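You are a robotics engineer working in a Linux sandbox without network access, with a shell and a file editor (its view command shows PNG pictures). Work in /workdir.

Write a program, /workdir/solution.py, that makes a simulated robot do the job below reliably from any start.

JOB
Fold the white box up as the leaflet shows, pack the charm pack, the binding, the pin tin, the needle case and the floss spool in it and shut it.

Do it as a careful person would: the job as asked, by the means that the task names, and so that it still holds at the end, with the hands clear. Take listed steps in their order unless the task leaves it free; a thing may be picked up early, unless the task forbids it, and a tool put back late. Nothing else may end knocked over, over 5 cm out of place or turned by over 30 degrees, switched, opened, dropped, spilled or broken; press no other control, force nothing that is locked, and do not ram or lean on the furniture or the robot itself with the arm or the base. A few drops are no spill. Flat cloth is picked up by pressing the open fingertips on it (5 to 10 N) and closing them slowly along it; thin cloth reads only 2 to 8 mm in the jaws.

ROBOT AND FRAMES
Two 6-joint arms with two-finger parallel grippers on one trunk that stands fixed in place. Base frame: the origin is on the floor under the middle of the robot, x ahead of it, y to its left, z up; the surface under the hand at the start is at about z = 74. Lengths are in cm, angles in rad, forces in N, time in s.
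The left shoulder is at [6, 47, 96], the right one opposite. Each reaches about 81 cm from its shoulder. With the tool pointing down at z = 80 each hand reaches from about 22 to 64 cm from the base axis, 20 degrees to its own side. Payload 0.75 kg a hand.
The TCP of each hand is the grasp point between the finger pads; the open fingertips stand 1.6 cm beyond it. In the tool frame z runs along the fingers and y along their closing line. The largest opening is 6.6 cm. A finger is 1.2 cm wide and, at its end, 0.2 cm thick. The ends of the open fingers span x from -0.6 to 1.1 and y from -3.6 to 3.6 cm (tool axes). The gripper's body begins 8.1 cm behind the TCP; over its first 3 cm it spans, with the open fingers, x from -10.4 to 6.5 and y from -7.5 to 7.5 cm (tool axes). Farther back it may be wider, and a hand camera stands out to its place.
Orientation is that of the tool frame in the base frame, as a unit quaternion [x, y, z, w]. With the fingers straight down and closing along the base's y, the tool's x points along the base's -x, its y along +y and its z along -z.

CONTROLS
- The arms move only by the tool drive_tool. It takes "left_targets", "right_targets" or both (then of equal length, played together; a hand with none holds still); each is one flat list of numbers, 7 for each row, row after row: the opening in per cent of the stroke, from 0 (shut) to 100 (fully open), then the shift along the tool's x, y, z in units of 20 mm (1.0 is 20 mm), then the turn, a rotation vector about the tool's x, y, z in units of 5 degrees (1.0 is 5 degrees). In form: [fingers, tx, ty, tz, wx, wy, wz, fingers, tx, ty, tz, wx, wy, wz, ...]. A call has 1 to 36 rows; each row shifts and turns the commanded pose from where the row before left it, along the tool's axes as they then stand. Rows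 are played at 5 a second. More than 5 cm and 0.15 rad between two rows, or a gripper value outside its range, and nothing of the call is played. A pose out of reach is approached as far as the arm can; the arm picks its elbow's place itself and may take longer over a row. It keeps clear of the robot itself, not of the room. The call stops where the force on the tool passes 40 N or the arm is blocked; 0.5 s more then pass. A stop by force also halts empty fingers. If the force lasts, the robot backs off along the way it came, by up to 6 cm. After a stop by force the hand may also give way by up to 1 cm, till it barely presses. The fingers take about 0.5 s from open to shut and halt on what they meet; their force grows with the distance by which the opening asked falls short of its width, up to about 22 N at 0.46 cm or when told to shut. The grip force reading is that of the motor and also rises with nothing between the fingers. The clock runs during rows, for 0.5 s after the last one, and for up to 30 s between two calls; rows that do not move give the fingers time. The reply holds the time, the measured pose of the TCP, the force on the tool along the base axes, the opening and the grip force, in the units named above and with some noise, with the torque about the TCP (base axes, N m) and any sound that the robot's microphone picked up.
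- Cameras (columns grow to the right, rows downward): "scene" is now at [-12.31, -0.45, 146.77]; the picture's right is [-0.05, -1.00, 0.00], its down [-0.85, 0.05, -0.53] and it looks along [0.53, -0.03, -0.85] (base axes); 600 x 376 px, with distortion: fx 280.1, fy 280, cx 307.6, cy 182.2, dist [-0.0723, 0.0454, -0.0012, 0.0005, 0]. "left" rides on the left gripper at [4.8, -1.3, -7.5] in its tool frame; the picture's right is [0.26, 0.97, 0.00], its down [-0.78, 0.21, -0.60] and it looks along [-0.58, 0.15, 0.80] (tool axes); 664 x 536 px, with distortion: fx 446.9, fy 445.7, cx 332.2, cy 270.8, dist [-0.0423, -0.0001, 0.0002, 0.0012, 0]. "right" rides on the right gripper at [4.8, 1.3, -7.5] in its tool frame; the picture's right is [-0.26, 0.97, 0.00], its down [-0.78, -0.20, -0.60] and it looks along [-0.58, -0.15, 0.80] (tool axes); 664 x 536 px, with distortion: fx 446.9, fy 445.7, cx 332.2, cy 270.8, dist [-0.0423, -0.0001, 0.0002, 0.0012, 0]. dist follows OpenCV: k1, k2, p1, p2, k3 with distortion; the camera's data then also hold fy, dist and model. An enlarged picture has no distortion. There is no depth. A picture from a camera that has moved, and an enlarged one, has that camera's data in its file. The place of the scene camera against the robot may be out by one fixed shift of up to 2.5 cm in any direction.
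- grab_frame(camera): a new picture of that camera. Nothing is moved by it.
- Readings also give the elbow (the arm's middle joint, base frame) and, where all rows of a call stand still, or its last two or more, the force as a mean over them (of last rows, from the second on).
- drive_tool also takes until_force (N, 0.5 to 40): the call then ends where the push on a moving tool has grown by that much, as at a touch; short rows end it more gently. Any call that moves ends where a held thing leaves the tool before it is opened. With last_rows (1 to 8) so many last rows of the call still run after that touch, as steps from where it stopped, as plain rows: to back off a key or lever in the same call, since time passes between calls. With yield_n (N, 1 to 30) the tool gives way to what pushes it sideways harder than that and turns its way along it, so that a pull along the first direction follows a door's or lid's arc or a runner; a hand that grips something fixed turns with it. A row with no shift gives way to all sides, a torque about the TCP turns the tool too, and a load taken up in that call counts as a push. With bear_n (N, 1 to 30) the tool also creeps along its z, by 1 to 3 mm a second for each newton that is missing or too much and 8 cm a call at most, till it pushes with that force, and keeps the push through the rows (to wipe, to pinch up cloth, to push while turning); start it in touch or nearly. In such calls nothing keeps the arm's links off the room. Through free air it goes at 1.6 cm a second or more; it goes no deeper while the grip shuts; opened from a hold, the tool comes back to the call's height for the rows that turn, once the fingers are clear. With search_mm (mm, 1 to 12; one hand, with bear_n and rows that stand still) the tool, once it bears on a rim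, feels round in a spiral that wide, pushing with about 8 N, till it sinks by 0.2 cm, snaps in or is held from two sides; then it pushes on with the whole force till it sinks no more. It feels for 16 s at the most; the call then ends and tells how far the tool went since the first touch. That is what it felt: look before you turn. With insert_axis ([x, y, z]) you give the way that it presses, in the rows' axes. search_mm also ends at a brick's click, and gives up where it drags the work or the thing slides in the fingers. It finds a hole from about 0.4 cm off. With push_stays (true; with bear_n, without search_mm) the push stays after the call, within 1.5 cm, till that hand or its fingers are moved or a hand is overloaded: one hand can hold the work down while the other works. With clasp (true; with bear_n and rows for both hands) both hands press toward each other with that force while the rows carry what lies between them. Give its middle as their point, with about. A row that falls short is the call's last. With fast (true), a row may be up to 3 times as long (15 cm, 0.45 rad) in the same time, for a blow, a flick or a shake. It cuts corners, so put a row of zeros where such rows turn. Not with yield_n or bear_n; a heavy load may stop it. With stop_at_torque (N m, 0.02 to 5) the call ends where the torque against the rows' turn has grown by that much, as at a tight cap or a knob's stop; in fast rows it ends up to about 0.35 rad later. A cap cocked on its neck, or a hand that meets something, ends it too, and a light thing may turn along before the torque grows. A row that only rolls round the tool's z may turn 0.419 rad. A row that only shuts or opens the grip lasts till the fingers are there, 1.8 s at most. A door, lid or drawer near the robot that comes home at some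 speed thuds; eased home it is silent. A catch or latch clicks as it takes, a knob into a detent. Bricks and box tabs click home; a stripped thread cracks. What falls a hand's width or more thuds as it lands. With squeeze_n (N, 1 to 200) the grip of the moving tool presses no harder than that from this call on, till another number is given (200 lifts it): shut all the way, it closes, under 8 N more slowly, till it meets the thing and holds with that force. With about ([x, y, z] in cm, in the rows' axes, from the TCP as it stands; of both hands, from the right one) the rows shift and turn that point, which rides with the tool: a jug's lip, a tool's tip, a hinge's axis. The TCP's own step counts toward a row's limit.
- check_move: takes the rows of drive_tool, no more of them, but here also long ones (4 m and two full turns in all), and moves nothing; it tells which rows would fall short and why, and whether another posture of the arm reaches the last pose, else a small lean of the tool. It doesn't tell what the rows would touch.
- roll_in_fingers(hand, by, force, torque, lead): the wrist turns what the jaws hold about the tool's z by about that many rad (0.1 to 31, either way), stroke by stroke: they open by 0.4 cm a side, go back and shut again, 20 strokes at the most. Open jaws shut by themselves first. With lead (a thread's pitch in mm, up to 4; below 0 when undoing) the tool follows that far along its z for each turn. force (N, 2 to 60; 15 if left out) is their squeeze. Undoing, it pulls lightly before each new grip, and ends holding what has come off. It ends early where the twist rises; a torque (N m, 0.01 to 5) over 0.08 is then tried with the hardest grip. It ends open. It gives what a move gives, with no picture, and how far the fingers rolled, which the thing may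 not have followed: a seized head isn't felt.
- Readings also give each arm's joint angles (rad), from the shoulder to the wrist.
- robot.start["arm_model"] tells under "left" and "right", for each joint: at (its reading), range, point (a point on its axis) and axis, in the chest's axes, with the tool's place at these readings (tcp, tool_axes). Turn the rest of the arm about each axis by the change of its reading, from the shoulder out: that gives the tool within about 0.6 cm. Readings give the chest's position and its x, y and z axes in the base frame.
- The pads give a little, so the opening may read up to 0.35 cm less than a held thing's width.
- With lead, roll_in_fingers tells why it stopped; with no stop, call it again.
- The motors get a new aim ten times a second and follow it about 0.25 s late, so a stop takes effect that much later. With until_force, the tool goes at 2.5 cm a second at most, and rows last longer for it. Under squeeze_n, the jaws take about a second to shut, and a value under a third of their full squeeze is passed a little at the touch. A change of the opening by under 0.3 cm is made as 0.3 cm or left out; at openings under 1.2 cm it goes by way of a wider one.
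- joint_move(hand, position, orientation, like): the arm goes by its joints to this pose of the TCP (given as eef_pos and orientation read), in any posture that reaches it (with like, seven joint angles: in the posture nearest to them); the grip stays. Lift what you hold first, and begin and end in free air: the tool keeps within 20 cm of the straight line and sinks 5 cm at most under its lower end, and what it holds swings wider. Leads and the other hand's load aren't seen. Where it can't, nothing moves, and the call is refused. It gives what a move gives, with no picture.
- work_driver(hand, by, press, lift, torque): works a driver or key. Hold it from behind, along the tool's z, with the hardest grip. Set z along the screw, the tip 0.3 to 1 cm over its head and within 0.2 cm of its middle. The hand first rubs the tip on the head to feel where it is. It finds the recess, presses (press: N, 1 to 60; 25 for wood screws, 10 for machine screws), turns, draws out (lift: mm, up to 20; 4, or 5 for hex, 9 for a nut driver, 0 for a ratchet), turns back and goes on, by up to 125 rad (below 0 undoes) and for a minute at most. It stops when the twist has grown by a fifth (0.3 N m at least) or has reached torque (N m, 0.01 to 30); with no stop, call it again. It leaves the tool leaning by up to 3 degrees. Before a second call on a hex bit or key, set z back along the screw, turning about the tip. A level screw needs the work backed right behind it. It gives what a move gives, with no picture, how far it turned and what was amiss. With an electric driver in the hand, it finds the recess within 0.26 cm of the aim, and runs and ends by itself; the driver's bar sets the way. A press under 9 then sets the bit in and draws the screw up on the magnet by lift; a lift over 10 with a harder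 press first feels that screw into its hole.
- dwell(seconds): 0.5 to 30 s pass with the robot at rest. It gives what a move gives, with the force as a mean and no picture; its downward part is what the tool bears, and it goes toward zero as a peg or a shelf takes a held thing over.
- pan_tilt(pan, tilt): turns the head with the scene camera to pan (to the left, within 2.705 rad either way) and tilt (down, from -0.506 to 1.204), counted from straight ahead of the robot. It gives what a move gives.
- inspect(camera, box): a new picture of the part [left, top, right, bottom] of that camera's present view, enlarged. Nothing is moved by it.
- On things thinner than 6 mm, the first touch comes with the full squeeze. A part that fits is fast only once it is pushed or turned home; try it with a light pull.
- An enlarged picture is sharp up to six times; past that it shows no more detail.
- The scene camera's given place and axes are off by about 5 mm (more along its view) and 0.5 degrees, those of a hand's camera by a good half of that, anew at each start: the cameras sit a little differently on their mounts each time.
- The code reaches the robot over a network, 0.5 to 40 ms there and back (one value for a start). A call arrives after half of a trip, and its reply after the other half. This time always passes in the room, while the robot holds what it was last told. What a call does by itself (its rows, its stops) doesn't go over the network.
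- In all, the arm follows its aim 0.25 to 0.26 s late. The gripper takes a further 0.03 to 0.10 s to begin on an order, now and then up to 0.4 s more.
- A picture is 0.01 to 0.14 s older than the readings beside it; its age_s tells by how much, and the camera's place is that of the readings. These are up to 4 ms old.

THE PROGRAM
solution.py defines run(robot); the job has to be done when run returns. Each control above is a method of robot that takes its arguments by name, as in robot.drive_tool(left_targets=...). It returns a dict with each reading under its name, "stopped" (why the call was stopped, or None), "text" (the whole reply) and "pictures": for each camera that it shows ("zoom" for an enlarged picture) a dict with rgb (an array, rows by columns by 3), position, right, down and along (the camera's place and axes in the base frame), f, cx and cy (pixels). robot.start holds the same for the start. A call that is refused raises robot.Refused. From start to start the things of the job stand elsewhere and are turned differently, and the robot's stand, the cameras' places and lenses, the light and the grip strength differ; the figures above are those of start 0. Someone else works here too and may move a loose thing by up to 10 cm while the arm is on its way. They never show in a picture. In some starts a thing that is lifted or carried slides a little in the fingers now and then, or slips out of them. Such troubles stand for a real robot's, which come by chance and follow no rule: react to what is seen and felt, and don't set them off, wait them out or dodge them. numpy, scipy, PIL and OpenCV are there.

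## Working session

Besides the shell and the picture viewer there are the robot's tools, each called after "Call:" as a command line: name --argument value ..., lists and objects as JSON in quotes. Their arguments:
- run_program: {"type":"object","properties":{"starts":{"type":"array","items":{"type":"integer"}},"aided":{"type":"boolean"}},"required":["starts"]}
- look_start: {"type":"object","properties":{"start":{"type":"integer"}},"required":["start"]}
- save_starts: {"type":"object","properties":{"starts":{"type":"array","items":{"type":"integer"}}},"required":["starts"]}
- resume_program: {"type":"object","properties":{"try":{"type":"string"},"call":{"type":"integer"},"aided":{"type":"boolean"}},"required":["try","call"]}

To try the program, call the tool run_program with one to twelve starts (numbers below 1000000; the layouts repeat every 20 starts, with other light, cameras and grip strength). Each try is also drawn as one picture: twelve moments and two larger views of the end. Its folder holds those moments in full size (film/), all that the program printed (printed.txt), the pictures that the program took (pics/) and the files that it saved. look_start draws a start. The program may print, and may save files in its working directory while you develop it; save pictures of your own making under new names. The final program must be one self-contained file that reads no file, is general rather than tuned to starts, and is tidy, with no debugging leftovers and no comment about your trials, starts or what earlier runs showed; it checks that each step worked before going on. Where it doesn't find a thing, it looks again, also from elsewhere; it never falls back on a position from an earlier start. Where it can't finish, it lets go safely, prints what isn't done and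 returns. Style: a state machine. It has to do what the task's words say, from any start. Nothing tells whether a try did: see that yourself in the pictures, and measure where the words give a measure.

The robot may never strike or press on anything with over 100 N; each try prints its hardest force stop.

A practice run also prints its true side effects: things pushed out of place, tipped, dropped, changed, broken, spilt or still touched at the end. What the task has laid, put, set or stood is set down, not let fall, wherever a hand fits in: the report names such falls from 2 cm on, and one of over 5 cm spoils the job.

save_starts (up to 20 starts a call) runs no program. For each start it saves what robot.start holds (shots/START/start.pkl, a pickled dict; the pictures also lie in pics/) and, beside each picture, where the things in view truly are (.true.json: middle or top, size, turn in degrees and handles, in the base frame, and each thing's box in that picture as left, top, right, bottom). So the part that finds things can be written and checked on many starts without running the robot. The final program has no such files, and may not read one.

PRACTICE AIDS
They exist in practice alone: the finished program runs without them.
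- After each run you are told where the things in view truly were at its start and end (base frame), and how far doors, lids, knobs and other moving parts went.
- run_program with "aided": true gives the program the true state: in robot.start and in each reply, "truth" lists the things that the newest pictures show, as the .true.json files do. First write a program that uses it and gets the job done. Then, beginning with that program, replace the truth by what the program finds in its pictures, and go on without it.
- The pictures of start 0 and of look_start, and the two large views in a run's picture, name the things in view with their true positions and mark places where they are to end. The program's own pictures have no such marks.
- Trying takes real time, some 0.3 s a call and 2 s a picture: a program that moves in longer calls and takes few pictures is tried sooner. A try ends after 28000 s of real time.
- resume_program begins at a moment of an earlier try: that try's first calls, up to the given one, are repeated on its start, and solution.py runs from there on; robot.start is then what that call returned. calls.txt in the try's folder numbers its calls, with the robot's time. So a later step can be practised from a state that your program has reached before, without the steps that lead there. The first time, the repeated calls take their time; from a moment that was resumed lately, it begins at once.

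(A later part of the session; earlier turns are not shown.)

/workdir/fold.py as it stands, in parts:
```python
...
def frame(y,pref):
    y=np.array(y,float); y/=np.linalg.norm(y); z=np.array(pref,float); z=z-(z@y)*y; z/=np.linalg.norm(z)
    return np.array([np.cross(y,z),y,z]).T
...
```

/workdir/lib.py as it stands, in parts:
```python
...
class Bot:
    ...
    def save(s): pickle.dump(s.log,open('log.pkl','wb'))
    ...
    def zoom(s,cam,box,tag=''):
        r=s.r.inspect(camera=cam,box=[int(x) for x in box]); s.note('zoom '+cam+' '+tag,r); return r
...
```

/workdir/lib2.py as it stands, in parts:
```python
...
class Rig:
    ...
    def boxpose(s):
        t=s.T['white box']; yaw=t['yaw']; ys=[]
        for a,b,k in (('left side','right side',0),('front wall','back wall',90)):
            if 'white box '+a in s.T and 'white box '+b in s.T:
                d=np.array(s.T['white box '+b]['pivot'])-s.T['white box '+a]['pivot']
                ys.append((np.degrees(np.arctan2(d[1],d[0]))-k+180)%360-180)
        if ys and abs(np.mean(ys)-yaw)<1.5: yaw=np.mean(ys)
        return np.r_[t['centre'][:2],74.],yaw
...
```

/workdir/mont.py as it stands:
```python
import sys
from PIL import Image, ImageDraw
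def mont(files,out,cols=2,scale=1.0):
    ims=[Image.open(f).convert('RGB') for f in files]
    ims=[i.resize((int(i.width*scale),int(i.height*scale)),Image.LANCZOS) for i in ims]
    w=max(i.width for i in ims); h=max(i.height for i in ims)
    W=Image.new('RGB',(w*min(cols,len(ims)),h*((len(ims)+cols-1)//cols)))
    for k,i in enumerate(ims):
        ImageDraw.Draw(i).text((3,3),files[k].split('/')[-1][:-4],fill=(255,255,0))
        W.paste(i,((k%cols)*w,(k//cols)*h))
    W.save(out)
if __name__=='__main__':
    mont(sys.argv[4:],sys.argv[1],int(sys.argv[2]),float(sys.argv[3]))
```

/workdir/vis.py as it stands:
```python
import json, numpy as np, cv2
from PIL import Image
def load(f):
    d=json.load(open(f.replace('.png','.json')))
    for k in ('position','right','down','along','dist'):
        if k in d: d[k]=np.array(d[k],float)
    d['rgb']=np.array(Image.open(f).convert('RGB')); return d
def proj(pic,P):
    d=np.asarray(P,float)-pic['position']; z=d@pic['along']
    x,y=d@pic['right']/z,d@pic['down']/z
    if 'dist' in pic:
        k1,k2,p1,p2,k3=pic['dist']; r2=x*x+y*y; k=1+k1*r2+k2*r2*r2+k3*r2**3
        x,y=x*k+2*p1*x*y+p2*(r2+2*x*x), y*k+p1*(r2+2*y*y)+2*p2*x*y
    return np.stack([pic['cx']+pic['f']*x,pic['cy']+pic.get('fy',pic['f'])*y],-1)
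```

View /workdir/runs/059_start0/film.png

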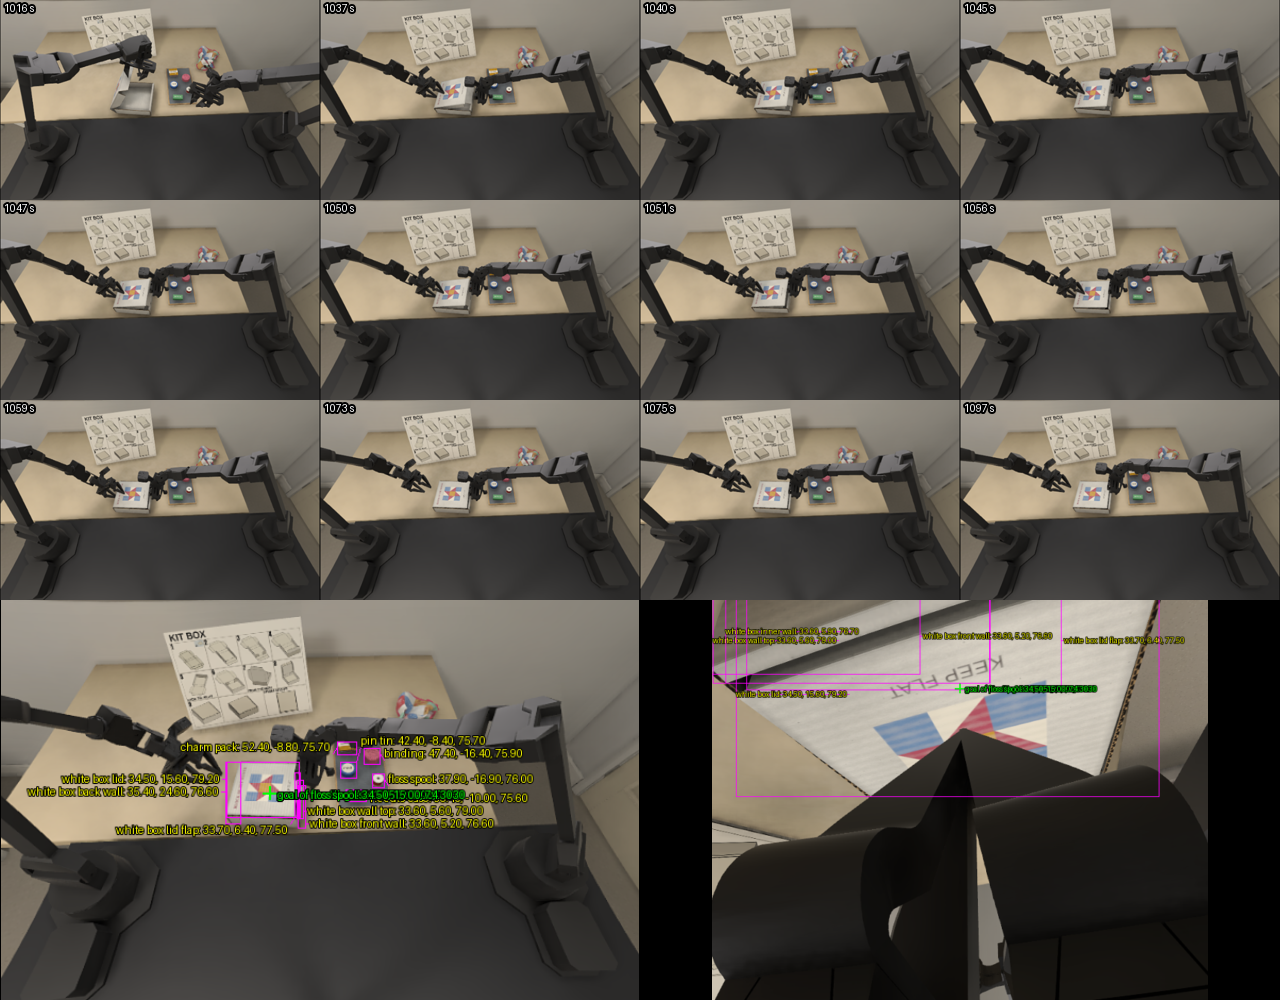

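```bash
cd /workdir
python3 - <<'E'
import json,glob
for s in range(20):
    T={t['name']:t for t in json.load(open(f'/workdir/shots/{s}/pics/000_scene.true.json'))['things']}
    p=json.load(open(f'/workdir/shots/{s}/pics/000_scene.json'))
    print(s,T['white box']['centre'],T['white box']['yaw'],[round(x,1) for x in p['position']],round(p['f']),[round(x,2) for x in p['along']])
print(json.dumps(json.load(open('/workdir/shots/1/pics/000_scene.true.json'))['things'][:3]))
E
python3 mont.py v/m.png 4 0.55 $(for s in $(seq 0 19); do echo shots/$s/pics/000_scene.png; done)
```

```text
0 [43.1, 22.2, 74.1] -6.0 [-12.3, -0.5, 146.8] 280 [0.53, -0.03, -0.85]
1 [42.2, 22.7, 74.1] -7.0 [-10.3, -0.4, 149.3] 263 [0.74, -0.03, -0.68]
2 [42.6, 18.3, 74.1] -7.0 [-11.8, 3.8, 148.2] 300 [0.6, 0.26, -0.75]
3 [41.9, 22.9, 74.1] 24.0 [-12.9, -1.2, 146.3] 326 [0.48, -0.07, -0.88]
4 [43.8, 21.2, 74.1] 20.0 [-11.2, 0.1, 147.9] 292 [0.64, 0.01, -0.77]
5 [41.9, 21.8, 74.1] 20.0 [-11.6, -0.9, 147.6] 258 [0.6, -0.06, -0.8]
6 [44.7, 20.9, 74.1] 0.0 [-11.2, 0.4, 148.0] 283 [0.64, 0.03, -0.77]
7 [43.0, 21.7, 74.1] 7.0 [-11.5, 1.5, 147.7] 241 [0.61, 0.1, -0.79]
8 [45.5, 19.2, 74.1] -12.0 [-10.5, 0.1, 149.0] 306 [0.72, 0.0, -0.7]
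9 [42.2, 22.7, 74.1] 17.0 [-11.8, 0.5, 147.3] 301 [0.58, 0.03, -0.82]
10 [46.5, 22.2, 74.1] -7.0 [-12.1, 1.1, 147.1] 311 [0.55, 0.07, -0.83]
11 [44.2, 22.6, 74.1] 12.0 [-13.2, 1.8, 146.2] 263 [0.46, 0.11, -0.88]
12 [42.2, 21.7, 74.1] 14.0 [-13.4, -1.3, 145.9] 263 [0.42, -0.07, -0.9]
13 [41.8, 20.5, 74.1] -9.0 [-11.2, -1.3, 148.1] 321 [0.64, -0.09, -0.76]
14 [45.5, 19.2, 74.1] -7.0 [-11.6, 2.8, 148.0] 314 [0.61, 0.19, -0.77]
15 [42.1, 21.2, 74.1] 12.0 [-11.2, 2.6, 148.4] 277 [0.65, 0.18, -0.74]
16 [41.7, 22.3, 74.1] 0.0 [-12.4, 3.7, 147.5] 300 [0.55, 0.24, -0.8]
17 [44.8, 18.5, 74.1] 5.0 [-13.7, -2.1, 145.8] 269 [0.4, -0.12, -0.91]
18 [41.8, 19.7, 74.1] -11.0 [-10.6, 0.3, 148.8] 260 [0.7, 0.02, -0.71]
19 [42.2, 18.9, 74.1] 16.0 [-11.5, -0.1, 147.6] 247 [0.61, -0.01, -0.79]
[{"name": "white box", "centre": [42.2, 22.7, 74.1], "size": [18.3, 19.3, 0.3], "yaw": -7.0, "tilt": 0, "foot_top_z": [74.0, 74.3], "box": [195, 220, 265, 269]}, {"name": "charm pack", "centre": [52.3, -8.2, 75.7], "size": [5.5, 5.5, 1.8], "yaw": -91.0, "tilt": 0, "foot_top_z": [74.8, 76.6], "box": [312, 209, 328, 223]}, {"name": "white box inside", "top": [42.3, 22.9, 74.3], "size": [15.6, 15.6], "yaw": -7.0}]
```

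View /workdir/v/m.png

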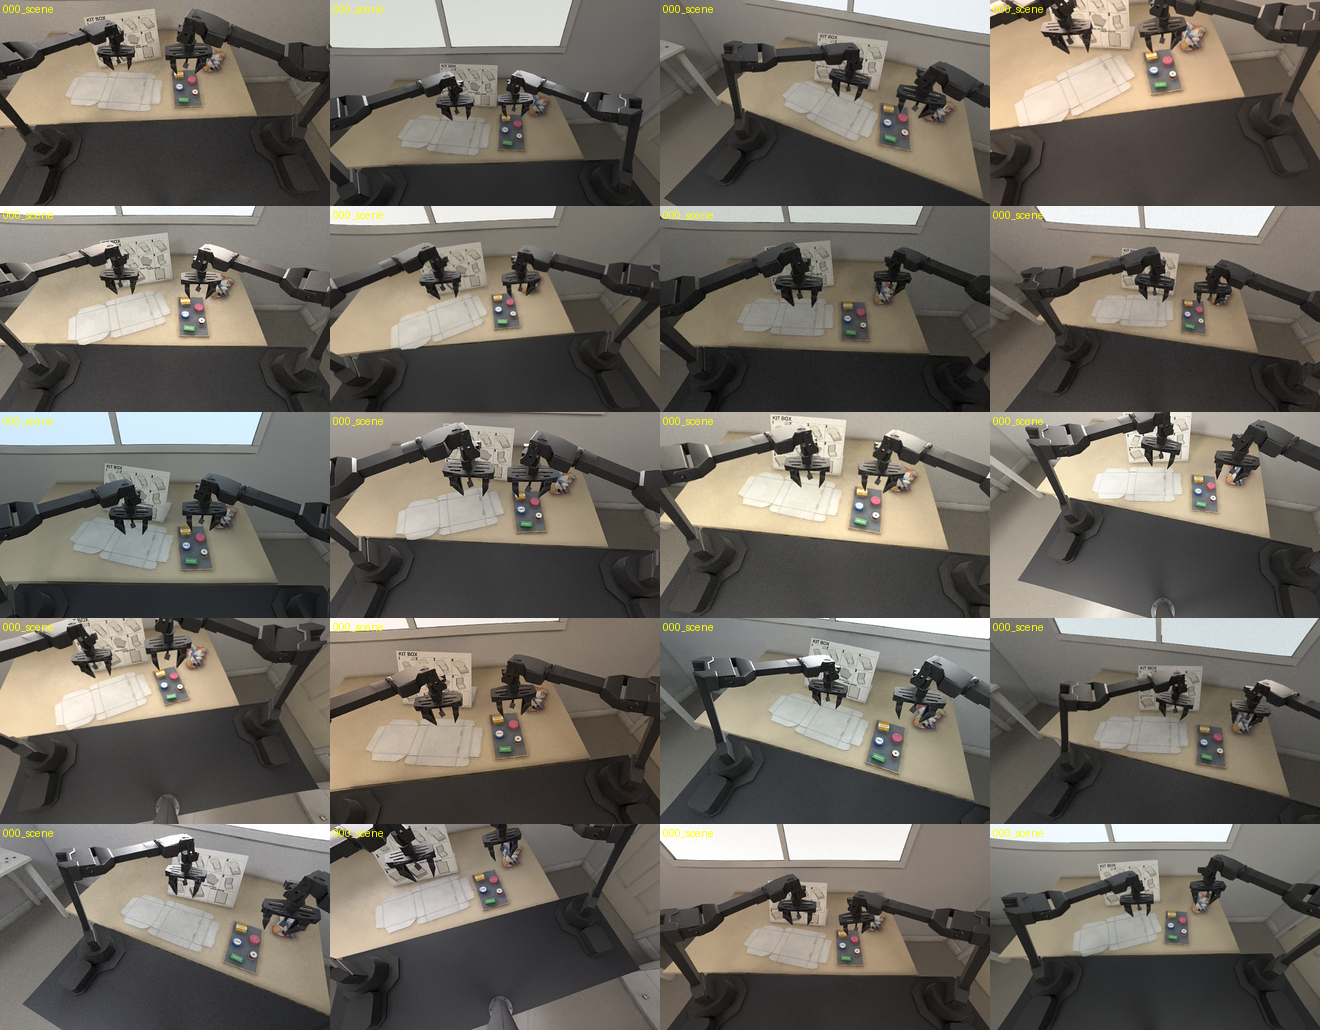

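```bash
cd /workdir && for r in 035_start3 038_start0 042_start0 044_start0 046_start0 047_start0; do echo $r $(ls runs/$r/pics/*zoom.png | wc -l); done; python3 mont.py v/m.png 2 1.0 $(ls runs/035_start3/pics/*zoom.png | sed -n '2p;$p') $(ls runs/038_start0/pics/*zoom.png | tail -1) $(ls runs/046_start0/pics/*zoom.png | sed -n '6p') $(ls runs/047_start0/pics/*zoom.png | tail -1) $(ls runs/058_start0/pics/*zoom.png | sed -n 2p); cat $(ls runs/047_start0/pics/*zoom.json | tail -1)
```

```text
035_start3 0
038_start0 7
042_start0 1
044_start0 12
046_start0 12
047_start0 6
{"position": [-12.31, -0.45, 146.77], "right": [-0.0543, -0.9985, 0.0], "down": [-0.8469, 0.046, -0.5297], "along": [0.5289, -0.0287, -0.8482], "f": 963.4, "cx": 615.8, "cy": 276.6, "age_s": 0.039}ls: cannot access 'runs/035_start3/pics/*zoom.png': No such file or directory
ls: cannot access 'runs/035_start3/pics/*zoom.png': No such file or directory
```

View /workdir/v/m.png

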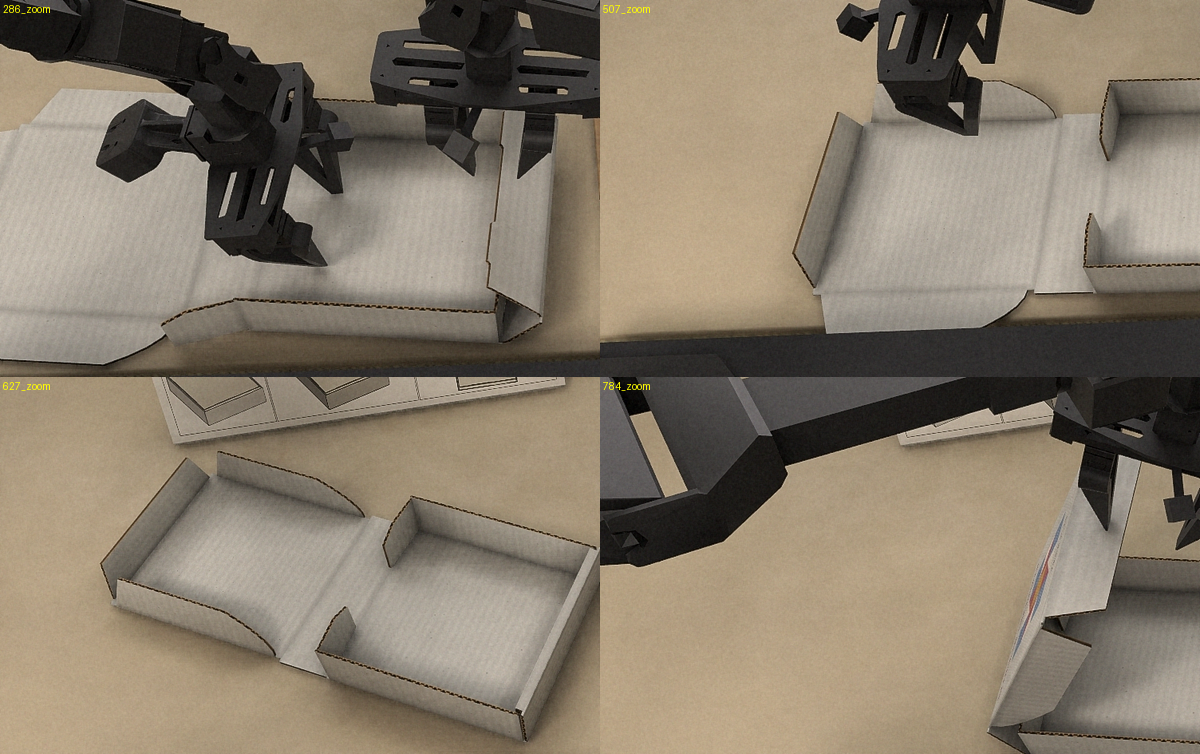

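```bash
cd /workdir && ls runs | head -12; cat runs/004_start0/solution.py; ls runs/004_start0/pics | head -60 | tr '\n' ' '; python3 - <<'E'
import pickle
d=pickle.load(open('/workdir/shots/3/start.pkl','rb'))
print([k for k in d]); print(d['text'][:1500]); print(d['arm_model']['left']); print({k:(v if k!='rgb' else v.shape) for k,v in d['pictures']['left'].items()})
E
```

```text
002_start0
003_start0
004_start0
004_start3
004_start6
005_start0
006_start0
007_start0
008_start0
009_start0
010_start0
011_start0
import sys; sys.path.insert(0,'/workdir')
from lib import *
def run(robot):
    b=Bot(robot)
    b.go('left',[25,62,105],DOWN,quiet=True); b.go('right',[25,-35,105],DOWN,quiet=True)
    sc=b.pic('scene')['pictures']['scene']
    for P in [(42,12,74),(42,42,74)]: b.zoom_at('scene',sc,P,45)
    L=[((33,45,92),0,0,0),((33,25,95),0,0,0),((30,25,84),0,0,0),((40,12,84),-60,0,0),((48,20,84),-90,0,0),((43,35,84),-90,0,0),((45,30,90),-90,25,90),
       ((50,25,84),-140,0,0),((40,20,84),-40,30,180),((35,20,84),60,0,0),((40,10,84),90,0,0),((40,10,84),90,30,90),((40,30,84),0,30,-90),((33,25,95),0,0,0)]
    for p,y,t,w in L:
        b.go('left',p,tool(y,t,w),quiet=True); b.pic('left')
    b.go('left',[25,62,105],DOWN,quiet=True)
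    for p,y,t,w in [((30,0,95),60,0,0),((35,3,86),90,10,60),((40,8,86),90,30,60),((40,14,84),90,45,70),((40,14,84),-20,45,70),((30,12,84),0,40,70),((30,0,95),60,0,0)]:
        b.go('right',p,tool(y,t,w)); b.pic('right')
    b.save()
000_left.json 000_left.png 000_right.json 000_right.png 000_scene.json 000_scene.png 004_scene.json 004_scene.png 005_zoom.json 005_zoom.png 006_zoom.json 006_zoom.png 008_left.json 008_left.png 010_left.json 010_left.png 013_left.json 013_left.png 015_left.json 015_left.png 017_left.json 017_left.png 020_left.json 020_left.png 022_left.json 022_left.png 024_left.json 024_left.png 027_left.json 027_left.png 029_left.json 029_left.png 032_left.json 032_left.png 034_left.json 034_left.png 037_left.json 037_left.png 039_left.json 039_left.png 043_right.json 043_right.png 045_right.json 045_right.png 047_right.json 047_right.png 049_right.json 049_right.png 052_right.json 052_right.png 054_right.json 054_right.png 056_right.json 056_right.png ['stopped', 'text', 't', 'left_eef_pos', 'left_orientation', 'left_contact_force', 'left_moment', 'left_gripper_width', 'left_finger_force', 'left_joint angles', 'left_elbow', 'right_eef_pos', 'right_orientation', 'right_contact_force', 'right_moment', 'right_gripper_width', 'right_finger_force', 'right_joint angles', 'right_elbow', 'chest position', 'chest axes', 'head pan, tilt', 'pictures', 'arm_model']
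t: 0.0
left_eef_pos: [36.88, 19.72, 101.13]
left_orientation: [0.001, 1.0, 0.008, -0.008]
left_contact_force: [0.8, -0.7, 0.5]
left_moment: [-0.03, -0.02, -0.01]
left_gripper_width: 6.6
left_finger_force: 0.0
left_joint angles: [0.724, 0.199, 0.0, 1.475, 0.0, 1.489, 0.721]
left_elbow: [14.82, 39.2, 124.2]
right_eef_pos: [33.48, -11.08, 101.33]
right_orientation: [-0.003, 1.0, -0.009, -0.007]
right_contact_force: [-0.1, -0.7, -1.3]
right_moment: [-0.01, -0.04, 0.03]
right_gripper_width: 6.6
right_finger_force: 0.1
right_joint angles: [0.918, 0.344, 0.0, 1.258, 0.002, 1.564, 0.911]
right_elbow: [15.51, -34.5, 122.21]
chest position: [0.01, -0.02, 95.99]
chest axes: [[1.0, 0.0, 0.0], [0.0, 1.0, 0.0], [0.0, 0.0, 1.0]]
head pan, tilt: [-0.15, 1.066]
{'at': [0.72379, 0.19984, 0.0, 1.47533, 0.0, 1.48929, 0.72047], 'range': [[-3.05433, 3.05433], [-1.81514, 1.22173], [0.0, 0.0], [0.03491, 3.10669], [-3.05433, 3.05433], [-1.8326, 2.19911], [-3.05433, 3.05433]], 'point': [[6.0, 47.0, -4.81], [6.0, 47.0, 0.0], [6.0, 47.0, 0.0], [14.83, 39.19, 28.22], [29.74, 26.02, 26.14], [37.19, 19.43, 25.1], [37.01, 19.59, 14.63]], 'axis': [[0.0, 0.0, -1.0], [0.6623, 0.7493, 0.0], [0.0, 0.0, 0.0], [0.6623, 0.7493, 0.0], [-0.7452, 0.6587, 0.1041], [0.6623, 0.7493, -0.0001], [0.0172, -0.0151, 0.9997]], 'slides': [False, False, False, False, False, False, False], 'tcp': [36.86, 19.73, 5.13], 'tool_axes': [[-0.9999, 0.0024, 0.0164], [0.0026, 0.9999, 0.015], [-0.0164, 0.0151, -0.9998]]}
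{'position': array([ 32.15,  18.32, 108.63]), 'right': array([-0.254 ,  0.9671,  0.0177]), 'down': array([0.7864, 0.1958, 0.5858]), 'along': array([ 0.5631,  0.1628, -0.8102]), 'f': 446.9, 'cx': 332.2, 'cy': 270.8, 'fy': 445.7, 'dist': array([-0.0423, -0.0001,  0.0002,  0.0012,  0.    ]), 'model': 'radial', 'age_s': 0.04, 'rgb': (536, 664, 3)}
```

```bash
mkdir -p /workdir/src && cd /workdir
cat > src/a_base.py <<'E'
"""Folds the white mailer box, packs the quilting kit into it and shuts the lid.

Lengths are in cm, forces in N and angles in degrees (joint angles in rad). Moves are planned in the
box frame: its origin lies on the table under the middle of the floor panel, U points to the right
side wall, V to the lid. Hand poses are those of the point between the fingertips.
"""
from collections import namedtuple

import cv2
import numpy as np
from scipy.ndimage import map_coordinates
from scipy.optimize import least_squares
from scipy.spatial.transform import Rotation

TABLE = 74.0
U, V, UP = np.eye(3)


class Trouble(Exception):
    """A step could not be done."""


def cosd(angle):
    return np.cos(np.radians(angle))


def sind(angle):
    return np.sin(np.radians(angle))


def vec(*parts):
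    return np.array(parts, float)


def unit(a):
    return a / np.maximum(np.linalg.norm(a, axis=-1, keepdims=True), 1e-9)


def spin(rotvec):
    """Rotation matrix of a rotation vector in rad."""
    return cv2.Rodrigues(np.asarray(rotvec, float))[0]


def turn(axis, angle):
    return spin(np.radians(angle) * axis)


def rotvec(matrix):
    return Rotation.from_matrix(matrix).as_rotvec()


def steps(first, last, size):
    """Values after 'first' up to 'last', at most 'size' apart."""
    return np.linspace(first, last, int(np.ceil(abs(last - first) / size - 1e-9) or 1) + 1)[1:]


# ---------------------------------------------------------------- the box

HALF_CARD = 0.15
Panel = namedtuple('Panel', 'parent hinge out corners cut')


def blank():
    """The panels of the flat blank. 'cut' tells which sides of the outline are cut and not creased."""
    def both_halves(half):
        return half + [(-u, v) for u, v in reversed(half)]

    table = {
        'floor': (None, 0, V, both_halves([(9.15, -9.66), (9.15, 9.66)]), '0000'),
        'front': ('floor', 9.66, -V, both_halves([(9.25, -14.45), (9.25, -9.66)]), '1010'),
        'top': ('front', 14.45, -V, both_halves([(8.9, -15.12), (8.9, -14.45)]), '1010'),
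        'inner': ('top', 15.12, -V, both_halves([(8.55, -19.6), (8.86, -15.12)]), '1011'),
        'back': ('floor', 9.66, V, both_halves([(9.15, 9.66), (9.15, 14.46)]), '1010'),
        'lid': ('back', 14.46, V, both_halves([(8.58, 14.46), (8.58, 32.6)]), '0000'),
        'tuck': ('lid', 32.6, V, both_halves([(8.15, 32.6), (7.0, 36.5)]), '1110'),
    }
    for side, s in (('left', -1), ('right', 1)):
        for name, parent, hinge, out, corners, cut in (
                ('side', 'floor', 9.15, s * U, [(9.15, -9.3), (13.95, -9.3), (13.95, 9.3), (9.15, 9.3)], '0100'),
                ('front ear', side + ' side', 9.3, -V,
                 [(9.45, -9.3), (9.45, -15.2), (12.7, -15.2), (13.75, -13.2), (13.75, -9.3)], '11110'),
                ('back ear', side + ' side', 9.3, V,
                 [(9.45, 9.3), (13.75, 9.3), (13.75, 12.85), (12.7, 14.78), (9.45, 14.78)], '01111'),
                ('wing', 'lid', 8.58, s * U,
                 [(8.58, 15.05), (10.1, 15.7), (11.1, 16.9), (12.65, 19.4), (12.65, 30.35), (8.58, 31.97)], '111110')):
            table[f'{side} {name}'] = (parent, hinge, out, [(s * u, v) for u, v in corners], cut)
    for s in (-1, 1):
        table[f'tab {s}'] = ('inner', 19.6, -V, [(s * u, v) for u, v in (
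            (3.2, -19.6), (3.35, -19.88), (6.55, -19.88), (6.7, -19.6))], '1110')
    return {name: Panel(parent, hinge * out + HALF_CARD * UP, out, np.array(corners, float), cut)
            for name, (parent, hinge, out, corners, cut) in table.items()}


PANELS = blank()
CREASES = [name for name, panel in PANELS.items() if panel.parent and not name.startswith('tab')]


def outlines():
    """Points along all panel outlines, and the half planes that bound each panel."""
    points, bounds = [], np.zeros((len(PANELS), 6, 3))
    for k, panel in enumerate(PANELS.values()):
        for i, (a, b) in enumerate(zip(panel.corners, np.roll(panel.corners, -1, 0))):
            length, along = np.linalg.norm(b - a), unit(b - a)
            out = vec(along[1], -along[0])
            out *= np.sign(out @ (a - panel.corners.mean(0)))
            bounds[k, i] = *out, -out @ a
            if length > 1:
                points += [(*(a + along * s), HALF_CARD, *out, 0, k, panel.cut[i] == '1')
                           for s in np.linspace(0.3, length - 0.3, int(length / 0.5))]
    points = np.array(points)
    return points[:, :3], points[:, 3:6], points[:, 6].astype(int), points[:, 7] > 0, bounds


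RIM, RIM_OUT, RIM_PANEL, RIM_CUT, BOUNDS = outlines()


class Box:
    """The place of the box on the table (x, y, yaw) and the angles of its creases."""

    def __init__(self, place, angles=()):
        self.place = np.array(place, float)
        self.angle = {**dict.fromkeys(CREASES, 0.0), **dict(angles)}

    @property
    def origin(self):
        return vec(*self.place[:2], TABLE)

    @property
    def axes(self):
        return turn(UP, self.place[2])

    def outside(self, p):
        return self.origin + np.asarray(p, float) @ self.axes.T

    def inside(self, p):
        return (p - self.origin) @ self.axes

    def frames(self):
        """Turn and shift that take each panel from the flat blank to the base frame."""
        done = {None: (self.axes, self.origin)}
        for name, panel in PANELS.items():
            R, t = done[panel.parent]
            fold = turn(vec(panel.out[1], -panel.out[0], 0), self.angle.get(name, 0.0))
            done[name] = R @ fold, t + R @ (panel.hinge - fold @ panel.hinge)
        return (np.array([done[name][i] for name in PANELS]) for i in (0, 1))

    def rim(self):
        R, t = self.frames()
        return np.einsum('nij,nj->ni', R[RIM_PANEL], RIM) + t[RIM_PANEL]

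    def rim_seen(self, eye):
        """The rim points that show as an edge from 'eye': index, shift to that edge, outward direction."""
        R, t = self.frames()
        points = self.rim()
        out, face = np.einsum('nij,nj->ni', R[RIM_PANEL], RIM_OUT), R[RIM_PANEL, :, 2]
        sight, along = unit(points - eye), np.cross(out, face)
        face = -face * np.sign((face * sight).sum(1))[:, None]
        across = unit(np.cross(sight, along))
        across *= np.sign((across * out).sum(1))[:, None]
        shift = HALF_CARD * np.where(RIM_CUT[:, None], face, across)
        start = np.einsum('kj,kji->ki', eye - t, R)[:, None]

        def first_hit(targets):
            ray = (targets - eye) @ R
            reach = (HALF_CARD - start[..., 2]) / (ray[..., 2] + 1e-9)
            hit = start[..., :2] + reach[..., None] * ray[..., :2]
            within = (hit @ BOUNDS[..., :2].transpose(0, 2, 1) + BOUNDS[:, None, :, 2]).max(2) <= 0
            within[RIM_PANEL, np.arange(len(RIM))] = False
            return np.where(within & (reach > 0), reach, np.inf).min(0)

        clear = first_hit(points + shift) > 1 - 0.45 / np.linalg.norm(points - eye, axis=1)
        against_table = np.isinf(first_hit(points + shift + 0.25 * across))
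        cut_shows = RIM_CUT & ((out * sight).sum(1) < -0.3)
        index = np.flatnonzero(clear & (against_table | cut_shows))
        return index, shift[index], across[index]
E
cat > src/b_sight.py <<'E'


# ---------------------------------------------------------------- seeing

class View:
    """A picture, its camera, and the steps from white card to something darker in it."""
    DIRECTIONS = 12

    def __init__(self, picture):
        self.rgb = picture['rgb']
        self.eye = np.array(picture['position'], float)
        self.axes = Rotation.from_matrix(np.array([picture[k] for k in ('right', 'down', 'along')]).T).as_matrix()
        self.focal = vec(picture['f'], picture.get('fy', picture['f']))
        self.centre = vec(picture['cx'], picture['cy'])
        self.distortion = picture.get('dist', np.zeros(5))
        self.size = np.array(self.rgb.shape[1::-1])
        blue = cv2.GaussianBlur(self.rgb[..., 2].astype(np.float32), (0, 0), 0.8)
        level = np.percentile(blue, 95)
        dark = cv2.morphologyEx((blue < 0.4 * level).astype(np.uint8), cv2.MORPH_OPEN, np.ones((9, 9)))
        self.hidden = cv2.dilate(dark, np.ones((7, 7))) > 0
        white = np.maximum(cv2.dilate(blue, np.ones((5, 5))), 0.6 * level)
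        self.fall = [-cv2.Sobel(blue, cv2.CV_32F, *order) / 8 / white * ~self.hidden for order in ((1, 0), (0, 1))]
        self.maps = {}

    def project(self, points, camera=None):
        eye, axes = camera or (self.eye, self.axes)
        local = (points - eye) @ axes
        depth = np.maximum(local[..., 2], 0.5 * np.hypot(local[..., 0], local[..., 1]))
        x, y = local[..., 0] / depth, local[..., 1] / depth
        k1, k2, p1, p2, k3 = self.distortion
        r2 = x * x + y * y
        k = 1 + r2 * (k1 + r2 * (k2 + r2 * k3))
        return self.centre + self.focal * np.stack(
            [x * k + 2 * p1 * x * y + p2 * (r2 + 2 * x * x), y * k + p1 * (r2 + 2 * y * y) + 2 * p2 * x * y], -1)

    def edge_normals(self, points, across):
        """Directions in the picture that cross the edges at these points outward."""
        pixels = self.project(points)
        along = unit(self.project(points + 0.05 * unit(np.cross(across, points - self.eye))) - pixels)
        normals = along[:, ::-1] * [1, -1]
        return normals * np.sign(((self.project(points + 0.05 * across) - pixels) * normals).sum(1))[:, None]

    def shows(self, pixels):
        index = np.clip(np.rint(pixels), 0, self.size - 1).astype(int)
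        return ((pixels > 3) & (pixels < self.size - 4)).all(-1) & ~self.hidden[index[..., 1], index[..., 0]]

    @staticmethod
    def strength(along, aside):
        return np.clip((along - 0.02) / 0.035, 0, 1) * (np.abs(aside) < 0.6 * along)

    def support(self, pixels, normals, slack):
        """How well an edge with these normals shows within 'slack' of these pixels, from 0 to 1."""
        if slack not in self.maps:
            gx, gy = self.fall
            size = 2 * slack + 1
            self.maps[slack] = np.array([
                cv2.blur(cv2.dilate(self.strength(gx * cosd(a) + gy * sind(a), gx * sind(a) - gy * cosd(a))
                                    .astype(np.float32), np.ones((size, size))), (size, size))
                for a in np.arange(self.DIRECTIONS) * 360 / self.DIRECTIONS])
        index = np.clip(np.rint(pixels), 0, self.size - 1).astype(int)
        way = np.rint(np.arctan2(normals[..., 1], normals[..., 0]) / (2 * np.pi) * self.DIRECTIONS).astype(int)
        return np.where(self.shows(pixels), self.maps[slack][way % self.DIRECTIONS, index[..., 1], index[..., 0]], 0.2)

    def nearest(self, pixels, normals, radius):
        """The edges nearest to these pixels along their normals, and where one was found."""
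        offsets = np.arange(-radius - 1, radius + 1.1, 0.5)
        line = pixels[:, None] + offsets[:, None] * normals[:, None]
        gx, gy = (map_coordinates(g, [line[..., 1], line[..., 0]], order=1) for g in self.fall)
        along = gx * normals[:, :1] + gy * normals[:, 1:]
        score = self.strength(along, gx * normals[:, 1:] - gy * normals[:, :1])[:, 2:-2]
        before, here, after = along[:, :-4], along[:, 2:-2], along[:, 4:]
        peak = (here >= along[:, 1:-3]) & (here >= along[:, 3:-1])
        best = (score * peak * (1 - 0.6 * np.abs(offsets[2:-2]) / radius)).argmax(1)
        at = np.arange(len(best)), best
        bend = np.minimum(before[at] - 2 * here[at] + after[at], -1e-6)
        offset = offsets[2:-2][best] + np.clip(0.5 * (before[at] - after[at]) / bend, -0.5, 0.5)
        return pixels + offset[:, None] * normals, (score * peak)[at] * self.shows(pixels) > 0.3


def edges_of(box, view):
    """Index, shift, place and picture normal of the rim points that should show in this view."""
    index, shift, across = box.rim_seen(view.eye)
    points = box.rim()[index] + shift
    return index, shift, points, view.edge_normals(points, across)


def agreement(box, view, radius=2):
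    """The share of the expected edges that the picture shows, and their number."""
    _, _, points, normals = edges_of(box, view)
    pixels = view.project(points)
    found = view.nearest(pixels, normals, radius)[1].sum()
    return found / max(view.shows(pixels).sum(), 30), found


def search_place(box, view, reach, swing, step):
    """The box at the place within 'reach' and 'swing' where its edges suit the picture best."""
    _, _, points, normals = edges_of(box, view)
    keep = np.linalg.norm(view.project(points) - view.size / 2, axis=1) < view.size[0]
    points, normals = (a[keep][::1 + keep.sum() // 250] for a in (points, normals))
    if not len(points):
        return box
    middle = points.mean(0)
    slack = int(np.ceil(0.7 * step * view.focal[0] / np.median(np.linalg.norm(points - view.eye, axis=1))))
    turn_step = np.degrees(step / np.sqrt(((points - middle) ** 2).sum(1).mean()))
    grid = steps(-reach - step, reach, step)
    shifts = np.array([(x, y, 0) for x in grid for y in grid])
    best = -1, box
    for yaw in steps(-swing - turn_step, swing, turn_step):
        R = turn(UP, yaw)
        pixels = view.project((middle + (points - middle) @ R.T) + shifts[:, None])
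        score = view.support(pixels, normals @ R[:2, :2], slack).mean(1)
        if score.max() > best[0]:
            origin = middle + R @ (box.origin - middle) + shifts[score.argmax()]
            best = score.max(), Box((*origin[:2], box.place[2] + yaw), box.angle)
    return best[1]


def search_angle(box, view, crease, low, high):
    """The box with that crease at the angle within the limits that suits the picture best."""
    def score(angle):
        _, _, points, normals = edges_of(Box(box.place, {**box.angle, crease: angle}), view)
        return (view.support(view.project(points), normals, 1) - 0.35).sum()

    return Box(box.place, {**box.angle, crease: max(steps(low - 2.5, high, 2.5), key=score)})


def fit_edges(view, model, spread, radii):
    """Gauss-Newton fit to the picture's edges. model(x) gives a function from x to pixels, and their normals."""
    x = np.zeros(len(spread))
    for radius in radii:
        place, normals = model(x)
        pixels = place(x)
        found, good = view.nearest(pixels, normals, radius)
        slope = np.array([((place(x + 0.01 * d) - pixels) * normals).sum(1) / 0.01 for d in np.diag(spread)]).T
        miss, now, change = ((pixels - found) * normals).sum(1), x / spread, np.zeros(len(x))
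        for _ in range(4):
            weight = good / (1 + ((miss + slope @ change) / (0.4 * radius)) ** 2) ** 2 / (0.5 * radius) ** 2
            change = -np.linalg.solve(slope.T @ (slope * weight[:, None]) + np.eye(len(x)),
                                      slope.T @ (weight * miss) + now)
        x = x + change * spread
    return x


def fit_box(box, view, doubt):
    """Refines place and crease angles; 'doubt' holds the spread of the angles that may have changed."""
    def varied(x):
        return Box(box.place + x[:3], {**box.angle, **{c: box.angle[c] + d for c, d in zip(doubt, x[3:])}})

    def model(x):
        index, shift, _, normals = edges_of(varied(x), view)
        return lambda y: view.project(varied(y).rim()[index] + shift), normals

    return varied(fit_edges(view, model, vec(1, 1, 3, *doubt.values()), (6, 4, 3, 2)))


def displaced(camera, x):
    return camera[0] + x[:3], spin(x[3:]) @ camera[1]


def fit_camera(box, view, spread, radii):
    """Moves the view's camera to where the box's edges suit its picture."""
    start = view.eye, view.axes

    def model(x):
        view.eye, view.axes = displaced(start, x)
        _, _, points, normals = edges_of(box, view)
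        return lambda y: view.project(points, displaced(start, y)), normals

    view.eye, view.axes = displaced(start, fit_edges(view, model, np.repeat(spread, 3), radii))


def align_camera(box, view):
    """Like fit_camera, for a camera that may be centimetres and degrees from where it is thought to be."""
    seen = search_place(box, view, 5.0, 8, 0.6)
    view.eye, view.axes = box.outside(seen.inside(view.eye)), box.axes @ seen.axes.T @ view.axes
    fit_camera(box, view, (1.5, 0.06), (24, 16, 10, 6, 4, 3))
E
cat > build.py <<'E'
import glob
open('/workdir/job.py','w').write(''.join(open(f).read() for f in sorted(glob.glob('/workdir/src/[a-z]_*.py'))))
E
python3 build.py
cat > devvis.py <<'E'
import json, numpy as np, cv2
from PIL import Image
from vis import load
import job as J
def draw(box,view,scale=1):
    im=cv2.resize(view.rgb,None,fx=scale,fy=scale,interpolation=cv2.INTER_CUBIC) if scale!=1 else view.rgb.copy()
    idx,sh,P,N=J.edges_of(box,view); px=view.project(P); f,ok=view.nearest(px,N,2); s=view.shows(px)
    for p,o,v in zip(px,ok,s):
        if np.abs(p).max()<3000: cv2.circle(im,tuple(int(round((x+0.5)*scale-0.5)) for x in p),1,(0,255,0) if o else (255,0,0) if v else (0,0,255),-1)
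    return im
def grid(ims,out,cols=2,scale=1):
    h=max(i.shape[0] for i in ims); w=max(i.shape[1] for i in ims); W=np.zeros((h*((len(ims)+cols-1)//cols),w*cols,3),np.uint8)
    for k,i in enumerate(ims): W[k//cols*h:k//cols*h+i.shape[0],k%cols*w:k%cols*w+i.shape[1]]=i
    if scale!=1: W=cv2.resize(W,None,fx=scale,fy=scale,interpolation=cv2.INTER_AREA)
    Image.fromarray(W).save(out)
E
cat > t.py <<'E'
from devvis import *
import time,flat
np.set_printoptions(precision=2,suppress=True)
ims=[]
for s in range(20):
    v=J.View(load(f'shots/{s}/pics/000_scene.png')); t=time.time()
    b=J.search_place(J.Box((43,21,5)),v,12,35,1.2); t1=time.time()-t
    b=J.fit_box(b,v,{}); c,R=flat.boxpose(s)
    print(s,b.place-[c[0],c[1],np.degrees(np.arctan2(R[1,0],R[0,0]))],J.agreement(b,v),round(t1,2),round(time.time()-t,2))
E
python3 t.py
```

```text
0 [-1.28 -1.04 -0.71] (np.float64(0.7108108108108108), np.int64(263)) 0.32 0.36
1 [ 0.49  0.63 -0.13] (np.float64(0.9069767441860465), np.int64(312)) 0.26 0.3
2 [-0.08  1.44  0.49] (np.float64(0.9194029850746268), np.int64(308)) 0.27 0.3
3 [-0.01  0.94  0.15] (np.float64(0.9437869822485208), np.int64(319)) 0.25 0.29
4 [1.52 0.44 0.55] (np.float64(0.9397260273972603), np.int64(343)) 0.27 0.31
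5 [-1.91  0.9  -0.08] (np.float64(0.9032258064516129), np.int64(308)) 0.28 0.33
6 [-1.2  -1.44  0.22] (np.float64(0.825), np.int64(264)) 0.27 0.31
7 [-1.29 -1.34  0.1 ] (np.float64(0.9076923076923077), np.int64(295)) 0.27 0.31
8 [-2.11 -0.14  0.22] (np.float64(0.9347079037800687), np.int64(272)) 0.3 0.35
9 [-0.7  -0.78  0.36] (np.float64(0.9255952380952381), np.int64(311)) 0.27 0.31
10 [-1.1   0.23  0.96] (np.float64(0.9122807017543859), np.int64(312)) 0.28 0.32
11 [-0.87 -1.85  0.05] (np.float64(0.8798955613577023), np.int64(337)) 0.27 0.33
12 [-0.35 -0.34 -0.28] (np.float64(0.9171270718232044), np.int64(332)) 0.28 0.33
13 [-1.05  0.41 -0.07] (np.float64(0.9178470254957507), np.int64(324)) 0.28 0.33
14 [-0.59  0.42  0.21] (np.float64(0.8939828080229226), np.int64(312)) 0.27 0.31
15 [-0.4  -0.8   0.42] (np.float64(0.8763440860215054), np.int64(326)) 0.28 0.32
16 [-0.73 -2.27  0.25] (np.float64(0.9110512129380054), np.int64(338)) 0.3 0.35
17 [ 0.79 -1.28  0.19] (np.float64(0.8921832884097035), np.int64(331)) 0.28 0.33
18 [1.12 1.46 0.92] (np.float64(0.9351351351351351), np.int64(346)) 0.31 0.35
19 [-0.38 -0.28  0.42] (np.float64(0.8768768768768769), np.int64(292)) 0.27 0.32
```

```bash
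cd /workdir && cat > t.py <<'E'
from devvis import *
import time,flat,glob
np.set_printoptions(precision=2,suppress=True)
c,R=flat.boxpose(0); true=J.Box((c[0],c[1],np.degrees(np.arctan2(R[1,0],R[0,0]))))
v=J.View(load('runs/004_start0/pics/005_zoom.png')); e0,a0=v.eye,v.axes
J.align_camera(true,v); print(v.eye-e0,np.degrees(J.rotvec(v.axes@a0.T)),J.agreement(true,v))
cam=v.eye,v.axes
ims=[draw(true,v)]
N={'Ls':'left side','Rs':'right side','Fw':'front','Wt':'top','Iw':'inner','Bw':'back','LF':'left front ear','RF':'right front ear','LB':'left back ear','RB':'right back ear','Lid':'lid','Tk':'tuck','LW':'left wing','RW':'right wing'}
base=dict(Ls=89,Rs=89,Fw=90,Wt=80,Iw=100,LF=90,RF=90,LB=86,RB=86)
for f,place,ang,scan in [(sorted(glob.glob('runs/047_start0/pics/*zoom.png'))[-1],(38.4,11.4,-21.8),dict(Tk=87,LW=102,RW=89),['LW','RW','Tk']),
     (sorted(glob.glob('runs/058_start0/pics/*zoom.png'))[1],(33.6,14.2,-6.1),dict(Tk=67,LW=101,RW=89,Bw=53,Lid=54),['Lid','Tk']),
     (sorted(glob.glob('runs/059_start0/pics/*zoom.png'))[-1],(34.5,14.9,-5),dict(Tk=88,LW=101,RW=89,Bw=87,Lid=91,LB=89,RB=89),['Lid']),
     ('runs/046_start0/pics/507_zoom.png',(34,12,-10),dict(Tk=87,RW=17),['RW','LW']),
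     (sorted(glob.glob('runs/055_start0/pics/*zoom.png'))[1],(35.2,11.5,-17.5),dict(Tk=104,LW=99,RW=89,Bw=9,Lid=-2),['Lid','Tk'])]:
    v=J.View(load(f)); v.eye,v.axes=cam; t=time.time()
    b=J.Box(np.array(place)+[1.5,-1,4],{N[k]:x+(25 if k in scan[:1] and k!='Lid' else 0) for k,x in {**base,**ang}.items()})
    b=J.search_place(b,v,3,8,0.5)
    for k in scan: b=J.search_angle(b,v,N[k],-5,130)
    b=J.fit_box(b,v,{n:3 for n in J.CREASES})
    print(b.place-place,{k:round(b.angle[n]-{**base,**ang}.get(k,0)) for k,n in N.items()},J.agreement(b,v),round(time.time()-t,2))
    ims.append(draw(b,v))
grid(ims,'v/m.png')
E
python3 t.py
```

```text
[0.09 0.56 0.95] [-0.12 -0.76  0.69] (np.float64(0.9778761061946902), np.int64(221))
[0.34 0.33 0.11] {'Ls': -2, 'Rs': 2, 'Fw': 0, 'Wt': 0, 'Iw': 0, 'Bw': -2, 'LF': 0, 'RF': 0, 'LB': 4, 'RB': 1, 'Lid': 3, 'Tk': -1, 'LW': -3, 'RW': 35} (np.float64(0.8346613545816733), np.int64(419)) 1.18
[-0.29 -3.04 -0.12] {'Ls': 0, 'Rs': 0, 'Fw': 0, 'Wt': 0, 'Iw': 0, 'Bw': 1, 'LF': 0, 'RF': 0, 'LB': 0, 'RB': 0, 'Lid': 65, 'Tk': -12, 'LW': 0, 'RW': 0} (np.float64(0.33974358974358976), np.int64(53)) 0.82
[ 0.19  0.16 -0.14] {'Ls': -2, 'Rs': 3, 'Fw': 0, 'Wt': 0, 'Iw': 0, 'Bw': 3, 'LF': 0, 'RF': 0, 'LB': 0, 'RB': 0, 'Lid': -1, 'Tk': 0, 'LW': 0, 'RW': 0} (np.float64(0.9025157232704403), np.int64(287)) 0.5
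[-0.14 -1.75  9.12] {'Ls': 0, 'Rs': 0, 'Fw': 0, 'Wt': 0, 'Iw': 0, 'Bw': 0, 'LF': 0, 'RF': 0, 'LB': 1, 'RB': 0, 'Lid': 0, 'Tk': -2, 'LW': 9, 'RW': 109} (np.float64(0.7731958762886598), np.int64(150)) 0.85
[0.17 0.03 0.38] {'Ls': -2, 'Rs': 1, 'Fw': 0, 'Wt': 0, 'Iw': 0, 'Bw': -9, 'LF': 0, 'RF': 0, 'LB': 1, 'RB': -1, 'Lid': 2, 'Tk': -2, 'LW': 0, 'RW': -1} (np.float64(0.9176829268292683), np.int64(301)) 0.85
```

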